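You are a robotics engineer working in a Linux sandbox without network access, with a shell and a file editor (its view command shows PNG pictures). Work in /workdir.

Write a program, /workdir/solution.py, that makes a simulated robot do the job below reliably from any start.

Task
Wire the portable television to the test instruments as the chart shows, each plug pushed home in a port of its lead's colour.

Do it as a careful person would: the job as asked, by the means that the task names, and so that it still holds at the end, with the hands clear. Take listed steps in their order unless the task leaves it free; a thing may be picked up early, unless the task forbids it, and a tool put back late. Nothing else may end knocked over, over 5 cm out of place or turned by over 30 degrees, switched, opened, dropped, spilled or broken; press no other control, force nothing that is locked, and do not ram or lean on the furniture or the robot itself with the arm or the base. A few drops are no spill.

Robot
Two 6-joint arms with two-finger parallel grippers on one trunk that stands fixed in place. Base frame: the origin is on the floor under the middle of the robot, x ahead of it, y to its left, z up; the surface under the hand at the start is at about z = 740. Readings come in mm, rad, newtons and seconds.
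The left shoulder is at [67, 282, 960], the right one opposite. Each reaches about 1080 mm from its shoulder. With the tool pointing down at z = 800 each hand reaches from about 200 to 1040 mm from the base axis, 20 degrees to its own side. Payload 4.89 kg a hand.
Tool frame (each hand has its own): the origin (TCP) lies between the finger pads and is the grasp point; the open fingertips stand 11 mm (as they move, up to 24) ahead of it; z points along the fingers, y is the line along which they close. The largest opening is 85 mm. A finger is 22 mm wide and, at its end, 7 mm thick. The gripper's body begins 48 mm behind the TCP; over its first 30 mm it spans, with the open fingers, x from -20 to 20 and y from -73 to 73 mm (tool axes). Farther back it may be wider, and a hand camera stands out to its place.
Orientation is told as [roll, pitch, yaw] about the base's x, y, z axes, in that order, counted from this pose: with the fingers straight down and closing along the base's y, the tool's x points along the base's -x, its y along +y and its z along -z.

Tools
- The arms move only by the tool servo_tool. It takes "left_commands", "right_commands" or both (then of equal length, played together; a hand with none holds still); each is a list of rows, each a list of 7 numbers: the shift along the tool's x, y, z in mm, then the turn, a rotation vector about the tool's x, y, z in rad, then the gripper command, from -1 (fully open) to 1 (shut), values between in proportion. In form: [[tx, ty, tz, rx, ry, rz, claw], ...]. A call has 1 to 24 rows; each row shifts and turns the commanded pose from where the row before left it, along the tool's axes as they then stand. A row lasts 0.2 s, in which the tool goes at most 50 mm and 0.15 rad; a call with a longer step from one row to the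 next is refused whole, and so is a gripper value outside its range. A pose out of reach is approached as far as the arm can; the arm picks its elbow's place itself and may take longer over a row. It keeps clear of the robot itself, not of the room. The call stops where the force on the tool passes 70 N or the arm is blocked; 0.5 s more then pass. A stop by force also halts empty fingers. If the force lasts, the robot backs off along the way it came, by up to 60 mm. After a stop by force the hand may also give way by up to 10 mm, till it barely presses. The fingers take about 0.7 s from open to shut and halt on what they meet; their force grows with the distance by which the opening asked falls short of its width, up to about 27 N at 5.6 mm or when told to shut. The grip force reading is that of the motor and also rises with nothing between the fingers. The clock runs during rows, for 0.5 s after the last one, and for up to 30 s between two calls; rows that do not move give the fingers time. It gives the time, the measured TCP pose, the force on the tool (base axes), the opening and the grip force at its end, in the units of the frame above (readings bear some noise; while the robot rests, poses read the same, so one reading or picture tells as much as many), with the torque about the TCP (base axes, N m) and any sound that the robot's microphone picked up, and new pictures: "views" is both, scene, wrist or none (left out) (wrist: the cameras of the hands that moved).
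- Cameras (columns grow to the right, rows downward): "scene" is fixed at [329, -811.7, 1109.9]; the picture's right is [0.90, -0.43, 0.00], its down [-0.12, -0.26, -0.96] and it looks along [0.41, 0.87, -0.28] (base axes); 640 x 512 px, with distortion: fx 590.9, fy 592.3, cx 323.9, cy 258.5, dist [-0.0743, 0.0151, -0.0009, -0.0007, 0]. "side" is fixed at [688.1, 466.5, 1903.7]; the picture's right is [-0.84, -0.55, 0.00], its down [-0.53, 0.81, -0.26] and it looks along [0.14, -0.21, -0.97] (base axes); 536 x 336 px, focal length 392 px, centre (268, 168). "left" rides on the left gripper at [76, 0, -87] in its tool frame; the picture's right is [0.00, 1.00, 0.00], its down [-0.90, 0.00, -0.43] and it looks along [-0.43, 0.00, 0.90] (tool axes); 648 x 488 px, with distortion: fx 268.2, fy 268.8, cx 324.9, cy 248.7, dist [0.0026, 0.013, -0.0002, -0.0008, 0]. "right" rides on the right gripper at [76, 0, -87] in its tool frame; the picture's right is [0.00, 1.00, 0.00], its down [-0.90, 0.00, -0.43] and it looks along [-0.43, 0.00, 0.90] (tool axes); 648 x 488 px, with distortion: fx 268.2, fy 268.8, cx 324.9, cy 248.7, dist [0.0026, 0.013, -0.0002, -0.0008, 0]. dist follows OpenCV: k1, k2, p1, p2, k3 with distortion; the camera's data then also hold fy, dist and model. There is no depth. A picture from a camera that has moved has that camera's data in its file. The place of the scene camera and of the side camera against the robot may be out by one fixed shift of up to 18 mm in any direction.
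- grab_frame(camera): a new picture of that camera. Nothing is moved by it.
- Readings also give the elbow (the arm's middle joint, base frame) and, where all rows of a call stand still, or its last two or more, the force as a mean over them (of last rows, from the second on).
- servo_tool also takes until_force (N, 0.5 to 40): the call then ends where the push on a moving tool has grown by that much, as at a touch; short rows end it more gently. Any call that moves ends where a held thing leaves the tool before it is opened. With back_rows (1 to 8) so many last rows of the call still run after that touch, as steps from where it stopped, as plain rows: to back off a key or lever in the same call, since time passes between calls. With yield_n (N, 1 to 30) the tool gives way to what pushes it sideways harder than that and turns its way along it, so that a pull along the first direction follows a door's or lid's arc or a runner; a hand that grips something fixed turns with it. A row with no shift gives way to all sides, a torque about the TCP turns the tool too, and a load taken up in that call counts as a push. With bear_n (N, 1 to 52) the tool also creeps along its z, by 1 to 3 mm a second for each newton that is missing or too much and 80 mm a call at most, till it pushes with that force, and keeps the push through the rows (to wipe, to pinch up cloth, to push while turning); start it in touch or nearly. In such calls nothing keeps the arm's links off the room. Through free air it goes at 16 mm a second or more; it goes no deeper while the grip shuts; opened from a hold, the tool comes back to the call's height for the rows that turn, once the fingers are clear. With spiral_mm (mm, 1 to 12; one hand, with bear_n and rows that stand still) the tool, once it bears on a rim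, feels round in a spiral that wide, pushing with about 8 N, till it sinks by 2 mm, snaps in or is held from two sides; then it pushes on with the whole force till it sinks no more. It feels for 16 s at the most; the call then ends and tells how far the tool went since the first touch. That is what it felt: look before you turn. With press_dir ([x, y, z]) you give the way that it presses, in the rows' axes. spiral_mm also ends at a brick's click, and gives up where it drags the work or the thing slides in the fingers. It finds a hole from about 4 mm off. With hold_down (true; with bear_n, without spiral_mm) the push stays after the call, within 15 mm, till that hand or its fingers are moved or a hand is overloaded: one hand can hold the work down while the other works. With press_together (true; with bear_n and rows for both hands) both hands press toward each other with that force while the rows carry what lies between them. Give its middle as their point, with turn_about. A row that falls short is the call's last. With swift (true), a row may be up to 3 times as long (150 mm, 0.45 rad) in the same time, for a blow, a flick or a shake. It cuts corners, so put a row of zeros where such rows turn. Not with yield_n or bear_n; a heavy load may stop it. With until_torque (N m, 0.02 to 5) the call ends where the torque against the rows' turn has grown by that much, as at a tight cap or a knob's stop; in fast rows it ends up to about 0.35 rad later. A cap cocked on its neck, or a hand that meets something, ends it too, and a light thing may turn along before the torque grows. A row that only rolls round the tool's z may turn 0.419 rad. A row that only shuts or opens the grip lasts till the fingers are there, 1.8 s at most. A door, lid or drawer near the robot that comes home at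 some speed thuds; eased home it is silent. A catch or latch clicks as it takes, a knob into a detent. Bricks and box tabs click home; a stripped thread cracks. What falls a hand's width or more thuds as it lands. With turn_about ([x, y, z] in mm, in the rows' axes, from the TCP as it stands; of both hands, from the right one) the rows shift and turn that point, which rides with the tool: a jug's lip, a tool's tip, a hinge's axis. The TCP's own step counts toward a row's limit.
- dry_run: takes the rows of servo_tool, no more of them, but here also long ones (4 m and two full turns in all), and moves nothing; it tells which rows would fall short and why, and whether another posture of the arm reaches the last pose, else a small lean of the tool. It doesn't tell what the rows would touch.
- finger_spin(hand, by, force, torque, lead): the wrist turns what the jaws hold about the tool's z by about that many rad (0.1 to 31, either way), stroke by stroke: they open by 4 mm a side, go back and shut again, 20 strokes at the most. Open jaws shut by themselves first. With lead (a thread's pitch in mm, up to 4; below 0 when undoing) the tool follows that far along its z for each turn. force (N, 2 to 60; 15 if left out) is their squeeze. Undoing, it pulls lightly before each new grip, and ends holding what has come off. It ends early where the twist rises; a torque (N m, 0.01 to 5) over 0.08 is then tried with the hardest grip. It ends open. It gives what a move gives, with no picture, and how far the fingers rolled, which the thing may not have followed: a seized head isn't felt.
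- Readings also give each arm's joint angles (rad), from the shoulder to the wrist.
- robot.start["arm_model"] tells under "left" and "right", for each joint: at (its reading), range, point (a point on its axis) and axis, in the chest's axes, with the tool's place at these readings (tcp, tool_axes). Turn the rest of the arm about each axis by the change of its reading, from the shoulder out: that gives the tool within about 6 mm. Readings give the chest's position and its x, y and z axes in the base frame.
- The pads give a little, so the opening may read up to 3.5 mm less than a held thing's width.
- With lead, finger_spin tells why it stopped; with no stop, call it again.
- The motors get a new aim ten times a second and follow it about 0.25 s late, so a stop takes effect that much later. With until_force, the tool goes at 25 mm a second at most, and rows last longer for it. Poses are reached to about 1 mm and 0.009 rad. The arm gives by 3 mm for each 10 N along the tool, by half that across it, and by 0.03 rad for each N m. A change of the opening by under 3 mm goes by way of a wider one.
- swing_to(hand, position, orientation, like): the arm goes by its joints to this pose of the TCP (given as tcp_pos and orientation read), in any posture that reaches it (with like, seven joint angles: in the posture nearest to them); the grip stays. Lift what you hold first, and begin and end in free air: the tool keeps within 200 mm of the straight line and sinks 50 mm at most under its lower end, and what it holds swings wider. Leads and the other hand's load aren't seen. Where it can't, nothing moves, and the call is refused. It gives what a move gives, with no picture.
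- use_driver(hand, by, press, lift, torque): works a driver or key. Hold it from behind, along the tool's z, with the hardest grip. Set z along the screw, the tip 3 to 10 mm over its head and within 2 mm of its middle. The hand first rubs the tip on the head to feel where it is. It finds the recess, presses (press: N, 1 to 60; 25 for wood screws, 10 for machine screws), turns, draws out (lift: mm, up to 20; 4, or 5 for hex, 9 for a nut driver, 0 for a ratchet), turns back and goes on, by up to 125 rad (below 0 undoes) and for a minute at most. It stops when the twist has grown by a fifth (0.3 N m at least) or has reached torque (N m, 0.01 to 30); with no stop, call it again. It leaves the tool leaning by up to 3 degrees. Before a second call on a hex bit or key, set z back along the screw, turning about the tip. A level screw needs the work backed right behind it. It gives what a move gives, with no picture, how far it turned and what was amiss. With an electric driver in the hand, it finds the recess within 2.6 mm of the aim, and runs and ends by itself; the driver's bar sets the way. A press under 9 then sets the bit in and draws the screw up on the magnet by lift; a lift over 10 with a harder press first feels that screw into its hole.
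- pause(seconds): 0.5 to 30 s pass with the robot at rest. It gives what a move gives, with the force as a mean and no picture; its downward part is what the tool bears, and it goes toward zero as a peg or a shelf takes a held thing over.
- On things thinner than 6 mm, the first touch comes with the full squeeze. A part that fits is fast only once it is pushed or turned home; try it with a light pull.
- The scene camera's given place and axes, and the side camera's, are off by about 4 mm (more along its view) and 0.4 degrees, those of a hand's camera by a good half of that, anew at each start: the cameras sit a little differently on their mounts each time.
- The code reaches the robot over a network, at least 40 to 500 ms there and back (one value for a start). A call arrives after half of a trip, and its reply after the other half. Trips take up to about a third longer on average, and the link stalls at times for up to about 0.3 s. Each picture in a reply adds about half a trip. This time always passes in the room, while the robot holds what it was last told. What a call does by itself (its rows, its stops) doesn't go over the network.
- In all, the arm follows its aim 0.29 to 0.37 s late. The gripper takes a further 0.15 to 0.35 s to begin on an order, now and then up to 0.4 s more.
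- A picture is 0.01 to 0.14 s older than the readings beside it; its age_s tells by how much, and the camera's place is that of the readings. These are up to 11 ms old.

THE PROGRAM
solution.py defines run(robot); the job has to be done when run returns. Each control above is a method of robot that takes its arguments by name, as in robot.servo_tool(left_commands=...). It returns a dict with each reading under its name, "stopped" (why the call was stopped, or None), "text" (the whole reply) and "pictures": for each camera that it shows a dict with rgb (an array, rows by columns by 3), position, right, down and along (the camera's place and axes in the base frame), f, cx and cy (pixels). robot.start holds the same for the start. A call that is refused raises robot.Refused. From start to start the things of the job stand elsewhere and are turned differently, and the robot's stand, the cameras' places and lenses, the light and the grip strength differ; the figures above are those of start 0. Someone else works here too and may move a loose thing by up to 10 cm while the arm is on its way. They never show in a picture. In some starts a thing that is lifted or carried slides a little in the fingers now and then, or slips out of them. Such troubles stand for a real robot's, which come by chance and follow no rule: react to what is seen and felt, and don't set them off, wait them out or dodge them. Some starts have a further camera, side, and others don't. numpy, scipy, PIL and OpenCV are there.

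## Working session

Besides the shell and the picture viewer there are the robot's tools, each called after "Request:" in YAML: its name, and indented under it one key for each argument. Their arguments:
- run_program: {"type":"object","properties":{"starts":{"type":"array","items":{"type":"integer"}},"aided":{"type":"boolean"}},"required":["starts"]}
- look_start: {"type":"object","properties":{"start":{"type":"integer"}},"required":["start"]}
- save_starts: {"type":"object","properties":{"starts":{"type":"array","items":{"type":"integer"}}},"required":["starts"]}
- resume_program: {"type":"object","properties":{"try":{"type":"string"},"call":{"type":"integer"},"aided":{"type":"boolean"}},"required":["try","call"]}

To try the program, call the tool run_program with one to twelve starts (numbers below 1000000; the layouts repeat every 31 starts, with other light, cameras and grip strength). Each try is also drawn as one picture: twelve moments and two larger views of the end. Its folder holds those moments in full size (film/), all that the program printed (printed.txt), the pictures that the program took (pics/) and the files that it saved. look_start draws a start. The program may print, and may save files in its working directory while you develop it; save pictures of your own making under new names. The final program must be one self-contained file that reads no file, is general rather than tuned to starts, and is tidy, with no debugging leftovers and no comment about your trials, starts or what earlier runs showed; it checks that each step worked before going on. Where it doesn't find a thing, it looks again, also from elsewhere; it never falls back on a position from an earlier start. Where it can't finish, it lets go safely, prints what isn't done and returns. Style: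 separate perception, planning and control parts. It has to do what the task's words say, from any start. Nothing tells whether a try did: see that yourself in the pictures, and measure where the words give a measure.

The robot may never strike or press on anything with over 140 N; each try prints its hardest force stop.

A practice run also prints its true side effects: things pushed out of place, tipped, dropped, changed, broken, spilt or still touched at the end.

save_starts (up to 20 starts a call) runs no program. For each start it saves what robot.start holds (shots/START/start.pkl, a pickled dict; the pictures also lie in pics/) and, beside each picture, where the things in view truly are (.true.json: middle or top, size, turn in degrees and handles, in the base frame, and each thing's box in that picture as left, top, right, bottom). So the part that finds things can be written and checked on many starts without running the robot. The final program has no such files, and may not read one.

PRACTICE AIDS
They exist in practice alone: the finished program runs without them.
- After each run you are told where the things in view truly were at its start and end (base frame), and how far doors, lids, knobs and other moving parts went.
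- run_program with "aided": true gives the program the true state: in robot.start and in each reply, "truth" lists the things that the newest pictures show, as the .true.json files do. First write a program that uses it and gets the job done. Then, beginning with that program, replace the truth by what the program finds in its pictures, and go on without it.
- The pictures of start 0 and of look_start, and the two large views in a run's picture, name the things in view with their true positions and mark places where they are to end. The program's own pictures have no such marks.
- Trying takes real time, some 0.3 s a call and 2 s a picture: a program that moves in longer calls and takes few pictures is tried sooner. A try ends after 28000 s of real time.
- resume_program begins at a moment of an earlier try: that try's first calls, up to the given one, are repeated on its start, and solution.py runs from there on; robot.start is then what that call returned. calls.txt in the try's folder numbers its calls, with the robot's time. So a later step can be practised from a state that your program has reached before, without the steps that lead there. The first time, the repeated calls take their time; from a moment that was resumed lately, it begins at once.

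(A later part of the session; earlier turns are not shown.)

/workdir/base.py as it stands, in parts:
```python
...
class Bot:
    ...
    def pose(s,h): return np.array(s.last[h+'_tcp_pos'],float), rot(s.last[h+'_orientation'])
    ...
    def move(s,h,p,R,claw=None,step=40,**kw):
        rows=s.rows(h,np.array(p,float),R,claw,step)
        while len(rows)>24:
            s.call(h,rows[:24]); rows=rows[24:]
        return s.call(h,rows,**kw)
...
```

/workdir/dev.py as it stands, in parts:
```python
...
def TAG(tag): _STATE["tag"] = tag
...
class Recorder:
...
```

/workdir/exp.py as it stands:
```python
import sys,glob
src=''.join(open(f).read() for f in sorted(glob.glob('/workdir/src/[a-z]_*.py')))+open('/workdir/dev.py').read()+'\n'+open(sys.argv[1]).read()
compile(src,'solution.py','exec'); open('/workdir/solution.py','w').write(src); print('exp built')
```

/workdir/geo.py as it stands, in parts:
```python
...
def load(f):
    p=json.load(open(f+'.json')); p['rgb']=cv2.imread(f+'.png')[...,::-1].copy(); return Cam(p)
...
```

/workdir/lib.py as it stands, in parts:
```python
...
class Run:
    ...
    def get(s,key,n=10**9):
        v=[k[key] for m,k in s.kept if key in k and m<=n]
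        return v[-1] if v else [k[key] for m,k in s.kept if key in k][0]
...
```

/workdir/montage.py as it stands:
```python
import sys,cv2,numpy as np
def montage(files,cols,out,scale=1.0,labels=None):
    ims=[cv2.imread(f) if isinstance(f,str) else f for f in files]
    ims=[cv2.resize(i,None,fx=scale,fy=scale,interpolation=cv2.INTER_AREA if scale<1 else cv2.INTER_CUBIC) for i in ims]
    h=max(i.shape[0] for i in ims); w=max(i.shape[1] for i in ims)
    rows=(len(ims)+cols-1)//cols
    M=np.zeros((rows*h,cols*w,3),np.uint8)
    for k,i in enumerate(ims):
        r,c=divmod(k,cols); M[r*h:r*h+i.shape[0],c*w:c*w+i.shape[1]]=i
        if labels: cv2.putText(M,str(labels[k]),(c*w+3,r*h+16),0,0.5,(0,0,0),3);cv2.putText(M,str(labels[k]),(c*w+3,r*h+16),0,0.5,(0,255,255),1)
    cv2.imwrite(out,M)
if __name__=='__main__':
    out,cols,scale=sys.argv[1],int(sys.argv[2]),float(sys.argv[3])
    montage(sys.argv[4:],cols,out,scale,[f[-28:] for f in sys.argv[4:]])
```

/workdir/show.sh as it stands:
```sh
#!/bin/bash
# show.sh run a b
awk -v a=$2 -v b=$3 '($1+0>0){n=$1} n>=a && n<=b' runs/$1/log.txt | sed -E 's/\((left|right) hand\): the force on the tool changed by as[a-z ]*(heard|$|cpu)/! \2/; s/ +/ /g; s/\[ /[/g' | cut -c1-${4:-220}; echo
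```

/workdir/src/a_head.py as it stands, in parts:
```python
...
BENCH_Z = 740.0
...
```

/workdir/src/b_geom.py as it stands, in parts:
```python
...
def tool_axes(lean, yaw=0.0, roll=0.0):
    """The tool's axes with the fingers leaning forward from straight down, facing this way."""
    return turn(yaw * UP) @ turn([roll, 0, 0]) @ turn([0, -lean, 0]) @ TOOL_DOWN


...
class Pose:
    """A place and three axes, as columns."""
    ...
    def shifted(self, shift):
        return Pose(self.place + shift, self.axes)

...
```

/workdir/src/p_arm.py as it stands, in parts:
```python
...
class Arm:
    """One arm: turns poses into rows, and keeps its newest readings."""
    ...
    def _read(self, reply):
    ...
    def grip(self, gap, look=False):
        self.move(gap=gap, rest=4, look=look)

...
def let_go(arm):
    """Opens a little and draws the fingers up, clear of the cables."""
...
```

```bash
cd /workdir && f(){ echo "=== $1"; ./show.sh 009_start$1 $2 $3 230 | grep -v "^[0-9]* \(local\|above\)\|# fit"; }; f 7 86 102; f 7 183 212; f 8 98 125; f 4 128 175
```

```text
=== 7
86 let go l t198 [850.7 356.6 830.6] [0 -20 0] F [-0.5 -0.1 0.3] o 21.1 
87 let go l t199 [839.4 357.3 865.3] [0 -20 0] F [-0.4 -0.2 0.6] o 21.1 
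# seen [<bla 835.6 478.2 746.5 22d s0.87>, <bla 852.1 433.2 746.5 22d s0.81>, <whi 852.7 290.5 746.5 15d s0.62>]
# option <whi 849.3 291.2 744.9 17d s0.62> [884.7 127.1 775.9] [26.] (26, array([1.7, -5.7, 0. ]), 4)
92 enter l t209 [832.9 287.1 783.3] [0 -9 17] F [0.8 0.6 0.3] o 0.0 
93 hover l t211 [832.2 285.7 784.2] [0 -8 16] F [0.7 -1.7 0.1] o 25.7 PIC 
# held [37. 36.8 35.5] [3.9] [53.1]
94 let go l t212 [832.2 285.7 784.3] [0 -8 16] F [2.2 -1.1 -0.8] o 25.7 
95 let go l t215 [828.6 286.6 825.3] [0 -8 17] F [-0.9 0.4 -0.2] o 26.2 
96 let go l t216 [818.4 285.6 863.7] [0 -8 17] F [-0.1 0. 0.8] o 26.2 
# MISSED white
# seen [<bla 835.9 478.3 746.5 22d s0.86>, <bla 852.4 433.3 746.5 22d s0.82>, <whi 857.9 279.8 746.5 7d s0.73>]
# option <whi 854.9 279.4 744.8 7d s0.73> [884.7 127.1 775.9] [24.] (26, array([0., 0., 0.]), 2)
101 enter l t227 [835.4 276. 784.1] [0 -12 8] F [0. -0.1 0.3] o 0.3 
102 hover l t228 [835.5 277.3 782.7] [0 -11 7] F [-0.7 0.1 0.2] o 26.0 PIC 
# held [140.3 134.5 135.7] [4.1] [346.9]

=== 7
# seen [<gre 773.3 -95.4 746.5 0d s0.89>, <gre 774.8 -47.4 746.5 0d s0.88>, <red 845.2 95.4 746.5 7d s0.76>]
# option <red 843.6 95.8 746.5 7d s0.76> [884.4 266.3 776.2] [27.] (26, array([16.4, 14.1, 0. ]), 10)
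186 enter l t420 [822.5 94.7 782.8] [0 -20 7] F [0.7 3.3 0.4] o 0.0 
187 hover l t422 [820.1 93.2 781.2] [0 -20 7] F [-1.9 3.3 -1.2] o 25.5 PIC 
# held [89.8 26. 24.1] [73.1] [1.7]
188 down l t424 [820.5 92. 767. ] [0 -20 7] F [-0.3 0.9 1.2] o 25.5 
189 shut l t426 [819.6 92.1 767.5] [0 -20 7] F [0.3 -0.2 -1. ] o 12.9 
190 exit l t428 [823.9 96.4 777. ] [0 -20 7] F [-2.9 0.1 -0.2] o 12.9 row 7 ! 
191 let go l t430 [824.4 97.1 776.8] [0 -20 6] F [-3.5 1.5 0. ] o 20.5 
192 let go l t432 [820.3 96.1 795.2] [0 -20 6] F [-2.7 0.7 -2.8] o 20.5 row 6 ! 
193 let go l t434 [821. 95.8 794.5] [0 -19 6] F [-2.8 1.2 -2.9] o 29.1 
194 let go l t436 [815.2 94.9 824.5] [0 -20 6] F [0.4 0.3 -0.6] o 29.4 
195 let go l t437 [804.2 95.9 866.1] [-1 -20 6] F [0.8 -0.1 0.1] o 29.4 
# MISSED red
# seen [<gre 773.8 -95.2 746.5 0d s0.88>, <gre 773.8 -47.2 746.5 0d s0.86>, <red 853.2 101.6 746.5 7d s0.85>]
# option <red 850.9 101.6 746.5 10d s0.85> [884.4 266.3 776.2] [26.] (26, array([-1. , 5.9, 0. ]), 16)
# seen [<gre 774.7 -48.2 746.5 0d s0.88>, <gre 773.2 -96.2 746.5 0d s0.86>, <red 852.6 100.6 746.5 7d s0.83>]
# drag [850.9 101.6 746.5] (array([766.8, 88.3, 764.5]), 40, array([670.2, 62.4, 772.5]), <red 753.4 80.5 746.5 12d s0.00>)
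202 cable l t451 [766.9 88.4 818.8] [0 0 5] F [1. 0. -0.5] o 18.1 cpu1.9
203 cable l t455 [769.2 88.2 764.3] [0 0 6] F [-0.6 0.5 3.2] o 18.1 
204 cable l t457 [769.2 88.3 764.2] [0 0 6] F [0. -0.1 1.9] o 3.1 
205 drag l t463 [688.9 67.4 771.1] [0 0 11] F [-0.6 0.1 1.1] o 3.1 
206 drag l t465 [670.8 63. 764. ] [0 0 12] F [0.5 -0.6 0.5] o 3.1 
207 let go l t467 [670.8 63.1 764. ] [0 0 12] F [-0.9 0.6 -0.6] o 21.1 
208 let go l t470 [670.4 63.3 825.1] [0 0 12] F [-0.4 -0.1 0.1] o 21.1 
209 let go l t471 [660.8 61.4 864. ] [0 0 12] F [0.7 -0.1 0.1] o 21.1 
# seen [<red 717.4 158.0 746.5 75d s0.91>, <gre 772.8 -95.5 746.5 0d s0.88>, <gre 774.3 -47.5 746.5 0d s0.87>]

=== 8
98 let go l t231 [845.4 303.9 797.7] [0 -20 0] F [0.3 -0.9 -0.1] o 21.4 
99 let go l t233 [835. 303.5 832.3] [0 -20 0] F [0.1 1.1 0.5] o 21.4 
100 let go l t234 [824.1 301.6 865.1] [0 -20 0] F [-0.5 0.1 1. ] o 21.4 
# seen [<red 760.7 27.0 746.5 7d s0.89>, <whi 836.8 215.1 746.5 -15d s0.85>, <bla 834.3 389.7 746.5 0d s0.70>]
# option <whi 834.4 215.6 746.5 -16d s0.85> [885.2 77.3 775.9] [23.] (26, array([0., 0., 0.]), 0)
105 enter l t245 [811.5 222.1 782.4] [0 -20 -16] F [-0.2 -0.6 0.1] o 0.0 
106 hover l t247 [811.6 222.1 782.4] [0 -20 -16] F [0.6 0.2 -0.2] o 25.8 PIC 
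# held [92.8 88.1 84.4] [9.1] [25.9]
107 down l t249 [812.6 221.3 766.7] [0 -20 -16] F [-0.7 0.1 -0.2] o 25.8 
108 shut l t251 [812.6 221.3 766.6] [0 -20 -16] F [0.2 0.5 -0.3] o 13.1 
109 exit l t253 [812.6 221.6 776.1] [0 -20 -16] F [-0.3 0.5 -0.1] o 13.1 
110 carry l t256 [805.1 199.5 808.6] [0 -20 -13] F [1. -0.3 0.1] o 0.0 row 14 (left hand): the held thing left the tool; the comma 
111 let go l t258 [805.1 199.9 808.6] [0 -20 -13] F [-0.2 -0.4 0.9] o 20.6 
112 let go l t261 [795.5 203.1 842.7] [0 -20 -13] F [-0.4 -0.8 -0.1] o 20.6 
113 let go l t262 [785.8 202.6 865.7] [0 -20 -13] F [0. -0.8 -0.1] o 20.6 
# FAILED white
114 inspect l t264 [814.3 368.5 871.9] [0 -3 0] F [0.6 -0.5 0.5] o 0.3 PIC 
115 inspect l t266 [814.3 252.4 871.7] [0 -3 0] F [0.3 0.3 1.2] o 0.3 PIC 
116 inspect l t268 [815.3 143.1 870.1] [0 -3 0] F [0.7 -0.3 -0.5] o 0.3 PIC 
117 inspect l t269 [823.7 25.9 871.2] [0 -3 0] F [0.2 0.6 0.7] o 0.3 PIC 
# gap white -8.0 -2.0 -54 2
# gap white -1.5 -1.0 87 2
118 port l t272 [822.8 79.4 877.4] [0 -30 0] F [-0.4 0. 0. ] o 0.3 PIC 
# shift white [0.1 -0.3 0. ]
# seen [<red 759.3 26.6 746.5 7d s0.87>, <whi 834.8 202.5 746.5 -22d s0.84>, <bla 832.9 389.3 746.5 0d s0.75>]
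# option <whi 832.4 203.1 746.5 -24d s0.84> [885.2 77.3 775.9] [21.] (26, array([0., 0., 0.]), 0)
123 enter l t283 [809.2 211.4 780.9] [0 -20 -24] F [0.6 -0.4 0.4] o 0.3 
124 hover l t284 [811.3 211.9 781.9] [0 -20 -24] F [0.2 -0.3 0.2] o 25.9 PIC 
# held [88.4 84.2 79.6] [10.] [31.4]
125 down l t287 [812.4 213. 767.9] [0 -20 -24] F [0.2 0.2 0.9] o 25.9 

=== 4
128 press l t318 [848.5 255.3 796. ] [0 -19 1] F [-0.6 -0.4 -0.8] o 12.9 row 5 ! 
# depth yellow 0.6 snap
129 let go l t320 [848.5 256. 795.9] [0 -20 0] F [-0.7 -0.3 -0.6] o 20.7 
130 let go l t322 [838.7 255.4 831.2] [0 -20 0] F [-1.3 0. -0.8] o 20.7 
131 let go l t323 [828.9 255.4 864.2] [0 -20 0] F [0.2 0.1 -0.9] o 20.7 
# seen [<yel 833.6 122.8 746.5 -7d s0.92>, <red 840.2 81.8 746.5 -22d s0.90>, <gre 847.2 -23.9 746.5 0d s0.87>, <red 816.8 23.1 746.5 -30d s0.86>, <whi 835.1 175.3 746.5 -7d s0.78>, <whi 814.7 292.0 746.5 22d s0.67>]
# option <yel 831.4 123.3 746.5 -7d s0.92> [884.9 39.1 776. ] [16.] (26, array([0., 0., 0.]), 0)
136 enter l t334 [808.6 126.7 781.6] [0 -20 -8] F [0.1 0.2 -0.3] o 0.0 
137 hover l t336 [808.6 126.8 781.6] [0 -20 -8] F [-0.5 -0.3 0.8] o 26.0 PIC 
# held [73.3 57.8 10.9] [85.1] [45.1]
138 down l t338 [808.7 126.2 766.6] [0 -20 -7] F [0.9 -0.3 -0.4] o 26.0 
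139 shut l t340 [808.7 126.2 766.6] [0 -20 -7] F [-0.3 -0.4 0.4] o 12.7 
140 exit l t342 [808.7 125.9 776.9] [0 -20 -7] F [0.2 -0.6 0.2] o 12.7 
141 carry l t348 [822.5 39.8 800. ] [0 -20 0] F [-0.2 -0.3 0.6] o 12.7 
142 carry l t349 [836.5 39.4 800. ] [0 -20 0] F [1. 1.4 0. ] o 12.7 
143 aim 0 0 l t350 [841.3 39.6 796.3] [0 -20 0] F [0.2 0. 0.2] o 12.7 
144 aim 0 0 l t351 [841.2 39.5 796.2] [0 -20 0] F [0.4 -0.1 -1. ] o 12.7 
145 aim 0 0 l t353 [842.2 39.3 796.2] [0 -20 0] F [-0.3 0.2 0. ] o 12.7 
146 aimed l t354 [842.2 39.3 796.2] [0 -20 0] F [0.5 -0.8 -0.5] o 12.7 PIC 
147 push l t358 [861.3 38.9 796.4] [0 -20 0] F [-2.2 0.7 -1.3] o 12.7 row 20 ! heard: snap 
148 press l t360 [861.3 38.9 796.3] [0 -20 0] F [-2. 0.6 -1.6] o 12.7 row 5 ! 
# depth yellow -0.7 snap
149 let go l t362 [861.7 39.7 797.4] [0 -20 0] F [-0.1 -0.6 -0.8] o 20.8 
150 let go l t365 [850.8 39.1 832.8] [0 -20 0] F [-0.2 -0.7 -0.2] o 20.8 
151 let go l t366 [841.7 39.6 864.8] [0 -20 0] F [0.8 -0.2 -0.8] o 20.8 
# order ['red', 'white', 'black', 'green', 'orange']
152 port l t367 [822.1 0.2 876. ] [0 -30 0] F [-0.6 0.4 0.1] o 0.0 PIC 
# shift red [-0.1 0. 0. ]
153 port l t370 [808.9 209.8 875.6] [0 -30 0] F [-0.1 -0.6 0.1] o 0.0 PIC 
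# shift red [-0. -0.1 0. ]
# seen [<red 817.5 23.6 746.5 -30d s0.89>, <red 840.8 80.8 746.5 -22d s0.87>, <gre 847.8 -24.9 746.5 0d s0.87>, <whi 834.2 175.8 746.5 -7d s0.83>]
# option <red 816.4 24.9 746.5 -29d s0.89> [884.9 0.1 776. ] [12. 149.] (26, array([0., 0., 0.]), 0)
# option <red 838.1 80.9 746.5 -25d s0.87> [871.2 210.9 776. ] [227. 21.] (26, array([0., 0., 0.]), 0)
158 enter l t382 [796.6 34.6 782.4] [0 -20 -29] F [0. 0.4 0.1] o 0.0 
159 hover l t384 [795.8 36.7 782. ] [0 -20 -29] F [-0.1 -0.2 -0.1] o 25.8 PIC 
# held [50.5 13.7 11.2] [77.9] [3.9]
160 down l t386 [796.7 36.1 766.4] [0 -20 -28] F [0.2 0. 0.2] o 25.8 
161 shut l t388 [796.6 36.1 766.6] [0 -20 -28] F [-0.1 -0.6 -1.3] o 12.8 
162 exit l t389 [796.6 36.2 775.9] [0 -20 -28] F [-0.1 1. 0.5] o 12.8 
163 carry l t394 [837.6 0.7 813.2] [0 -20 0] F [-0.3 -0.3 0.1] o 12.8 
164 aim 0 0 l t396 [841.1 -0.4 796.8] [0 -20 0] F [-0.5 -1.4 -0.1] o 12.8 
165 aim 0 0 l t397 [841. -0.4 796.9] [0 -20 0] F [-0.2 0.2 0.3] o 12.8 
166 aim 0 0 l t399 [842.6 0.4 795.8] [0 -20 0] F [-1.1 -0.3 -0.1] o 12.8 
167 aimed l t400 [842.5 0.3 795.9] [0 -20 0] F [-0.3 -0.7 -0.7] o 12.8 PIC 
168 push l t404 [861.8 -0.3 796.1] [0 -20 0] F [-0.9 -0.4 -1.1] o 12.8 row 20 ! heard: snap 
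169 press l t406 [861.9 -0.3 796.3] [0 -20 0] F [-0.9 -0.5 -0.3] o 12.8 row 5 ! 
# depth red -0.3 snap
170 let go l t408 [862. -0. 796.4] [0 -20 0] F [0. -0.5 0.2] o 21.7 
171 let go l t411 [851.4 0.6 831.6] [0 -20 0] F [-0.1 0.3 0.6] o 21.7 
172 let go l t412 [841.1 0.6 864.7] [0 -20 0] F [0.1 -0.1 0.4] o 21.7 
# seen [<red 849.3 86.7 746.5 -7d s0.88>, <whi 834.3 175.2 746.5 -7d s0.81>, <gre 846.4 -24.0 746.5 0d s0.78>]
# option <red 847.0 86.1 746.5 -9d s0.88> [871.2 210.9 776. ] [20.] (26, array([0., 0., 0.]), 0)
```

```bash
cd /workdir && f(){ echo "=== $1"; ./show.sh 009_start$1 $2 $3 200 | grep -v "^[0-9]* \(local\|above\)\|# fit"; }; f 4 176 225
```

```text
=== 4
177 enter l t423 [824.4 89.8 782.3] [0 -20 -9] F [-0.1 0.7 -0.1] o 0.1 
178 hover l t424 [824.6 89.7 781.4] [0 -20 -8] F [-0.7 0.5 0.5] o 25.9 PIC 
# held [66.9 18.2 15.8] [76.4] [2.9]
179 down l t426 [823.4 89.9 766.6] [0 -20 -9] F [1. 0.2 0.3] o 25.9 
180 shut l t429 [823.4 89.8 766.8] [0 -20 -9] F [-0.4 0. 0. ] o 12.9 
181 exit l t430 [824.5 89.9 776.5] [0 -20 -9] F [0.1 0.2 -0.1] o 12.9 
182 carry l t436 [805.4 171.8 802.1] [0 -20 -2] F [0.5 0.3 -0.3] o 12.9 
183 carry l t439 [822.4 210.4 801.1] [-1 -20 0] F [-1. -0.6 -0.2] o 12.9 
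184 aim 0 0 l t441 [827. 211.5 797.2] [0 -20 0] F [-0.1 -0.4 1. ] o 12.9 
185 aim 0 0 l t442 [826.9 211.5 797.2] [0 -20 0] F [-0.5 -0.1 0.2] o 12.9 
186 aim 0 0 l t443 [827.6 210.3 795.9] [0 -20 0] F [0.9 0.4 0.4] o 12.9 
187 aimed l t444 [827.6 210.4 795.9] [0 -20 0] F [-0.1 0.1 0.1] o 12.9 PIC 
188 push l t448 [842.6 210.2 796.8] [0 -20 0] F [0.8 0.9 0.3] o 12.9 row 16 ! 
189 press l t451 [843.1 210.1 796.8] [0 -20 0] F [-1.1 0.1 2.1] o 12.9 row 9 ! 
# depth red -4.4 
190 back l t452 [827.7 210.3 796.3] [0 -20 0] F [-0.2 -0.3 0. ] o 12.9 
191 aim 0 2.5 l t453 [827.7 210.2 799.2] [0 -20 0] F [-0.5 -0.1 0.8] o 12.9 
192 aim 0 2.5 l t454 [827.7 210.2 799.2] [0 -20 0] F [0.2 -0.7 0.8] o 12.9 
193 aimed l t455 [827.7 210.2 799.2] [0 -20 0] F [0.6 -0.2 0.8] o 12.9 PIC 
194 push l t460 [842.9 210.6 797.2] [0 -20 0] F [-0.1 0.1 -2.2] o 12.9 row 16 ! 
195 press l t462 [844.4 210.3 797.3] [0 -20 0] F [0.8 0.9 -4.2] o 12.9 row 11 ! 
# depth red -3.2 
196 back l t464 [827. 210.6 798.4] [0 -20 0] F [0.3 0.3 -0.9] o 12.9 
197 aim 0 -2.5 l t466 [826.9 210.6 794.3] [0 -20 0] F [0.1 0.1 0.3] o 12.9 
198 aim 0 -2.5 l t467 [826.8 210.4 794.2] [0 -20 0] F [0.6 0.3 0.2] o 12.9 
199 aim 0 -2.5 l t468 [828.3 211.4 794.3] [0 -20 0] F [0.3 0.5 -0.5] o 12.9 
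200 aimed l t469 [828.3 211.4 794.3] [0 -20 0] F [-0.4 -0.9 0.2] o 12.9 PIC 
201 push l t472 [833.5 210.8 793.8] [0 -20 0] F [-2.4 -0.1 0.5] o 12.9 row 10 ! 
# depth red -14.0 
202 back l t473 [828.1 211.1 794.3] [0 -20 0] F [0.1 -0.3 0.8] o 12.9 
203 aim 2.5 0 l t474 [827.4 212.2 796.1] [0 -20 0] F [0.4 -1.3 -0.7] o 12.9 
204 aim 2.5 0 l t475 [827.4 212.2 796.1] [0 -20 0] F [-0.1 -0.3 0.1] o 12.9 
205 aim 2.5 0 l t476 [827.9 213.2 796.2] [0 -20 0] F [0. 0.2 0.7] o 12.9 
206 aimed l t477 [827.9 213.2 796.2] [0 -20 0] F [0.1 0.1 0.3] o 12.9 PIC 
207 push l t480 [833.5 213.5 796.5] [0 -20 0] F [-3.1 0.3 0.3] o 12.9 row 10 ! 
# depth red -13.9 
208 back l t482 [828.3 213.5 796.9] [0 -20 0] F [0. 0.2 0. ] o 12.9 
209 aim -2.5 0 l t483 [827.1 208.8 796.2] [0 -20 0] F [-0.6 0.2 0.1] o 12.9 
210 aim -2.5 0 l t484 [827.1 208.7 796.2] [0 -20 0] F [0. 0.1 0. ] o 12.9 
211 aimed l t485 [827.1 208.7 796.2] [0 -20 0] F [-0.3 0.1 1. ] o 12.9 PIC 
212 push l t489 [842.9 210.3 797.1] [0 -20 0] F [0.4 2.8 -0.1] o 12.9 row 17 ! 
213 press l t493 [847.3 210.2 796.3] [0 -20 0] F [0. 2.8 -1.8] o 12.9 row 14 ! heard: snap 
# depth red -0.1 snap
214 let go l t495 [847.3 210.2 796.4] [0 -20 0] F [0.1 0.2 -0.3] o 20.9 
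215 let go l t498 [837.3 208.3 830.7] [0 -20 0] F [-0.1 -0.5 -0.2] o 20.9 
216 let go l t499 [827.1 208.2 865.2] [-1 -20 0] F [-0.5 -1. 0.2] o 20.9 
# order ['white', 'black', 'green', 'orange']
217 port l t501 [822.2 79. 876.1] [0 -30 0] F [-1.3 -0.3 0.7] o 0.0 PIC 
# shift white [0. -0.2 0. ]
218 port l t503 [807.7 300.7 875.2] [0 -30 0] F [-1.6 0.6 -0.2] o 0.0 PIC 
# shift white [0.3 -0.2 0. ]
# seen [<whi 816.1 287.2 746.5 15d s0.79>, <bla 825.6 369.0 746.5 0d s0.77>, <bla 827.1 322.5 746.5 0d s0.74>, <whi 834.1 170.4 746.5 -15d s0.68>]
# option <whi 812.5 288.1 746.5 18d s0.79> [870.3 300.8 776.1] [154. 10.] (26, array([0., 0., 0.]), 1)
# option <whi 831.6 173.7 746.5 -12d s0.68> [884.8 78.1 776. ] [17. 223.] (26, array([0., 0., 0.]), 0)
223 enter l t515 [791.6 279.3 783.4] [0 -20 19] F [0.5 0.3 0. ] o 0.0 
224 hover l t516 [790.8 280.6 781.3] [1 -20 18] F [0.3 0. 0.3] o 26.1 PIC 
# held [127.3 124. 126.5] [2.7] [315.5]
225 down l t518 [790.5 281.4 767.5] [0 -20 19] F [0.2 0. 0.1] o 26.1 
```

```bash
cd /workdir && ls shots/0 shots/0/pics; python3 - <<'E'
import json,glob
for s in (0,4,8,10,6,2):
    seen={}
    for f in glob.glob(f'shots/{s}/pics/*.true.json'):
        d=json.load(open(f))
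        for t in (d if isinstance(d,list) else d.get('things',d)):
            if isinstance(t,dict) and 'plug' not in t['name'] and 'lead' not in t['name']: seen[t['name']]={k:v for k,v in t.items() if k not in('name','box')}
    print(s,seen)
E
cat t9.py | head -30; for s in 0 4 8 10 6; do grep -c . runs/009_start$s/log.txt; grep "^# shift" runs/009_start$s/log.txt | head -14 | tr '\n' ' ' | sed 's/# shift//g'; echo; done
```

```text
shots/0:
pics
start.pkl

shots/0/pics:
000_left.json
000_left.png
000_left.true.json
000_right.json
000_right.png
000_right.true.json
000_scene.json
000_scene.png
000_scene.true.json
000_side.json
000_side.png
000_side.true.json
0 {}
4 {}
8 {}
10 {}
6 {}
2 {}
from lib import *
import lib
ims=[];lab=[]
for d in sys.argv[1:]:
    r=Run(d); P=r.ports(30)
    ks=[c['n'] for c in r.calls if c['tag']=='bench' and c['pics']]
    V=[BenchView(r.cam(k),P) for k in ks]
    xs,ys=np.arange(600,890,1.2),np.arange(-480,560,1.2)
    pts=grid([0,0,743],beside(0),heading(0),ys,xs)
    best=np.full(pts.shape[:2],1e9); im=np.zeros(pts.shape,np.float32)
    for v in V:
        _,seen=v.lookup(pts); dist=np.linalg.norm(pts-v.camera.place,axis=2)+1e6*~seen
        m=dist<best; im[m]=v.camera.sample(pts)[m]*(125/np.median(v.camera.rgb[:260])); best=np.minimum(best,dist)
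    im=np.clip(im,0,255).astype(np.uint8)[...,::-1].copy()
    if 'crossings' in globals():
        for up,low,p in crossings(V):
            q=(int((p[1]+480)/1.2),int((p[0]-600)/1.2)); cv2.circle(im,q,9,PAL[up],2); cv2.circle(im,q,13,PAL[low],1)
    ims.append(im); lab.append(d)
montage(ims,2,'v/a.png',1.0,lab)
547
 white [0.1 0.2 0. ]  white [ 0.2 -0.2  0. ]  red [-0.2 -0.1  0. ]  red [ 0.4 -0.1  0. ]  yellow [ 0.1 -0.1  0. ]  yellow [ 0.2 -0.1  0. ]  black [0.1 0.1 0. ]  black [0.3 0.2 0. ]  green [0. 0. 0.]  green [0.1 0.2 0. ]  blue [-0.4 -0.1  0. ]  blue [0.5 0.4 0. ]  orange [-0.3  0.   0. ]  orange [-0.2  0.2  0. ] 
537
 blue [-0.2 -0.1  0. ]  blue [-0.1 -0.5  0. ]  yellow [-0.2  0.5  0. ]  yellow [ 0.4 -0.   0. ]  red [-0.1  0.   0. ]  red [-0.  -0.1  0. ]  white [ 0.  -0.2  0. ]  white [ 0.3 -0.2  0. ]  black [-0.4  0.   0. ]  black [ 0.6 -0.3  0. ]  green [ 0.4 -0.3  0. ]  green [-0.4 -0.3  0. ]  orange [0.1 0.8 0. ]  orange [-0.2 -0.3  0. ] 
523
 yellow [0.  0.1 0. ]  yellow [0.1 0.  0. ]  white [0.2 0.1 0. ]  white [-0.1 -0.   0. ]  white [ 0.1 -0.3  0. ]  black [-0.1  0.2  0. ]  black [-0.2  0.2  0. ]  red [ 0.1 -0.3  0. ]  red [-0.2 -0.2  0. ]  green [ 0.1 -0.   0. ]  green [-0.5  0.2  0. ]  blue [ 0.3 -0.3  0. ]  blue [-0.2  0.2  0. ]  orange [0.1 0.1 0. ] 
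514
 yellow [ 0.3 -0.1  0. ]  yellow [-0.2  0.1  0. ]  black [-0.4 -0.4  0. ]  black [ 0.1 -0.3  0. ]  white [ 0.3 -0.2  0. ]  white [ 0.2 -0.   0. ]  red [0.1 0.  0. ]  red [-0.1 -0.4  0. ]  blue [-0.2 -0.   0. ]  blue [ 0.2 -0.   0. ]  green [-0.2 -0.2  0. ]  green [ 0.3 -0.1  0. ]  orange [ 0. -0.  0.]  orange [0.1 0.1 0. ] 
3773
 yellow [ 0.1 -0.3  0. ]  yellow [ 0.  -0.1  0. ]  black [0.3 0.  0. ]  black [0.2 0.1 0. ]  white [-0.2 -0.1  0. ]  white [-0.   0.1  0. ]  red [-0.1 -0.4  0. ]  red [-0.   0.5  0. ]  green [-0.1 -0.1  0. ]  green [0.1 0.1 0. ]  blue [0.1 0.  0. ]  blue [0.2 0.4 0. ]  orange [ 0.2 -0.   0. ]  orange [-0.2  2.4  0. ] 
```

```bash
cd /workdir && cat > ex/e2.py <<'E'
def run(robot):
    robot = Recorder(robot)
    arm = Arm(robot, "right"); arm.claw = 1.0
    def shot():
        arm._read(robot.servo_tool(right_commands=[[0,0,0,0,0,0,arm.claw]], views="both"))
    TAG("held")
    let_go(arm); shot()
    arm.grip(1.0); shot()
    for yaw in (0, -0.7, 0.7):
        if arm.opening < 0.9: break
        TAG("shed")
        axes = tool_axes(0.85, yaw)
        low = Pose(np.r_[arm.pose.place[:2] + [20, 0], BENCH_Z + 90], axes)
        arm.move(low, touch=5, gap=40); shot()
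        arm.move(low.shifted(-40 * axes[:, 2]), touch=5); shot()
        arm.grip(1.0)
    shot()
    arm.move(Pose(np.array([750, -100, 880.]), tool_axes(0.4)), touch=6, look=True)
    arm.move(Pose(np.array([820, -200, 875.]), tool_axes(0.05)), touch=6, look=True)
E
python3 exp.py ex/e2.py
```

```text
exp built
```

Request:
resume_program:
  try: "009_start6"
  call: 295

```text
start 6: the program ran to its end; ended at 722 s after 14 calls; force stops 0; side effects: none; picture: runs/011_start6/film.png
truly, at the start (base frame, mm): black test lead middle [698.0, 317.0, 743.0]; black plug middle [795.0, 380.0, 746.0], turned -69.0 degrees; black plug middle [812.0, 335.0, 746.0], turned -69.0 degrees; white test lead middle [703.0, 206.0, 743.0]; white plug middle [803.0, 264.0, 746.0], turned -71.0 degrees; white plug middle [818.0, 219.0, 746.0], turned -71.0 degrees; yellow test lead middle [631.0, 149.0, 743.0]; yellow plug middle [764.0, 163.0, 747.0], turned -86.0 degrees; yellow plug middle [719.0, 89.0, 746.0], turned -105.0 degrees; red test lead middle [719.0, 31.0, 743.0]; red plug middle [835.0, -8.0, 746.0], turned -116.0 degrees; red plug middle [805.0, -38.0, 746.0], turned -118.0 degrees; green test lead middle [629.0, -125.0, 744.0]; green plug middle [739.0, -79.0, 746.0], turned -79.0 degrees; green plug middle [744.0, -129.0, 747.0], turned -81.0 degrees; blue test lead middle [679.0, -173.0, 743.0]
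truly, at the end (base frame, mm): black test lead middle [787.0, 247.0, 763.0]; black plug middle [867.0, 392.0, 776.0], turned -85.0 degrees; black plug middle [875.0, 117.0, 776.0], turned -91.0 degrees; white test lead middle [784.0, 208.0, 760.0]; white plug middle [876.0, 307.0, 776.0], turned -90.0 degrees; white plug middle [874.0, 78.0, 776.0], turned -92.0 degrees; yellow test lead middle [777.0, 152.0, 757.0]; yellow plug middle [878.0, 262.0, 776.0], turned -90.0 degrees; yellow plug middle [877.0, 39.0, 776.0], turned -91.0 degrees; red test lead middle [771.0, 137.0, 751.0]; red plug middle [878.0, 217.0, 776.0], turned -90.0 degrees; red plug middle [855.0, -3.0, 747.0], turned -144.0 degrees; green test lead middle [778.0, -155.0, 757.0]; green plug middle [877.0, -39.0, 776.0], turned -90.0 degrees; green plug middle [876.0, -266.0, 776.0], turned -91.0 degrees; blue test lead middle [759.0, -249.0, 755.0]
```

```bash
cd /workdir; cat runs/011_start6/log.txt | cut -c1-200; python3 - <<'E'
import cv2,glob,numpy as np
from montage import montage
fs=sorted(glob.glob('runs/011_start6/pics/3*_scene.png'))
montage([cv2.imread(f)[150:470,200:560] for f in fs],4,'v/b.png',1.1,[f[-13:] for f in fs])
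E
```

```text
1 let go r t691 [ 726.1 -173.4  775.5] [ 0  0 15] F [ 0.2 -0.2 -0.6] o 21.1   
2 let go r t694 [ 725.6 -173.   824.9] [ 0  0 15] F [-0.1 -1.2  0. ] o 21.1   
3 let go r t695 [ 717.1 -177.3  866.4] [ 0 -1 15] F [ 6.2 -5.8 -3.1] o 21.9   
4 let go r t696 [ 717.1 -177.2  866.5] [ 0 -1 15] F [ 4.5 -5.2 -2.2] o 21.9 PIC  
5 let go r t699 [ 717.4 -178.6  866.5] [-1 -1 15] F [ 9.1 -8.1  0. ] o 2.9   
6 let go r t700 [ 717.4 -178.6  866.5] [-1 -1 15] F [ 7.9 -8.6  0.3] o 2.9 PIC  
7 shed r t703 [ 734.2 -173.1  829.6] [  0 -48   0] F [0.1 0.2 0.4] o 40.0   
8 shed r t704 [ 734.2 -173.4  829.1] [  0 -48   0] F [ 0.  -0.2 -0.3] o 40.0 PIC  
9 shed r t706 [ 709.7 -176.6  856.1] [  0 -49   0] F [0.6 0.9 0.7] o 40.0   
10 shed r t707 [ 709.8 -176.6  856. ] [  0 -49   0] F [-0.4  0.1 -0.2] o 40.0 PIC  
11 shed r t710 [ 709.8 -176.6  856. ] [  0 -49   0] F [0.2 0.7 0.4] o 0.1   
12 shed r t711 [ 709.8 -176.6  856. ] [  0 -49   0] F [0.4 0.  0.1] o 0.1 PIC  
13 shed r t716 [ 748.4 -101.1  880.8] [  0 -23   0] F [-1.  -0.1 -0.3] o 0.1 PIC  
14 shed r t722 [ 819.2 -199.4  873.9] [ 0 -3  0] F [-0.2  0.7 -0.2] o 0.1 PIC  
```

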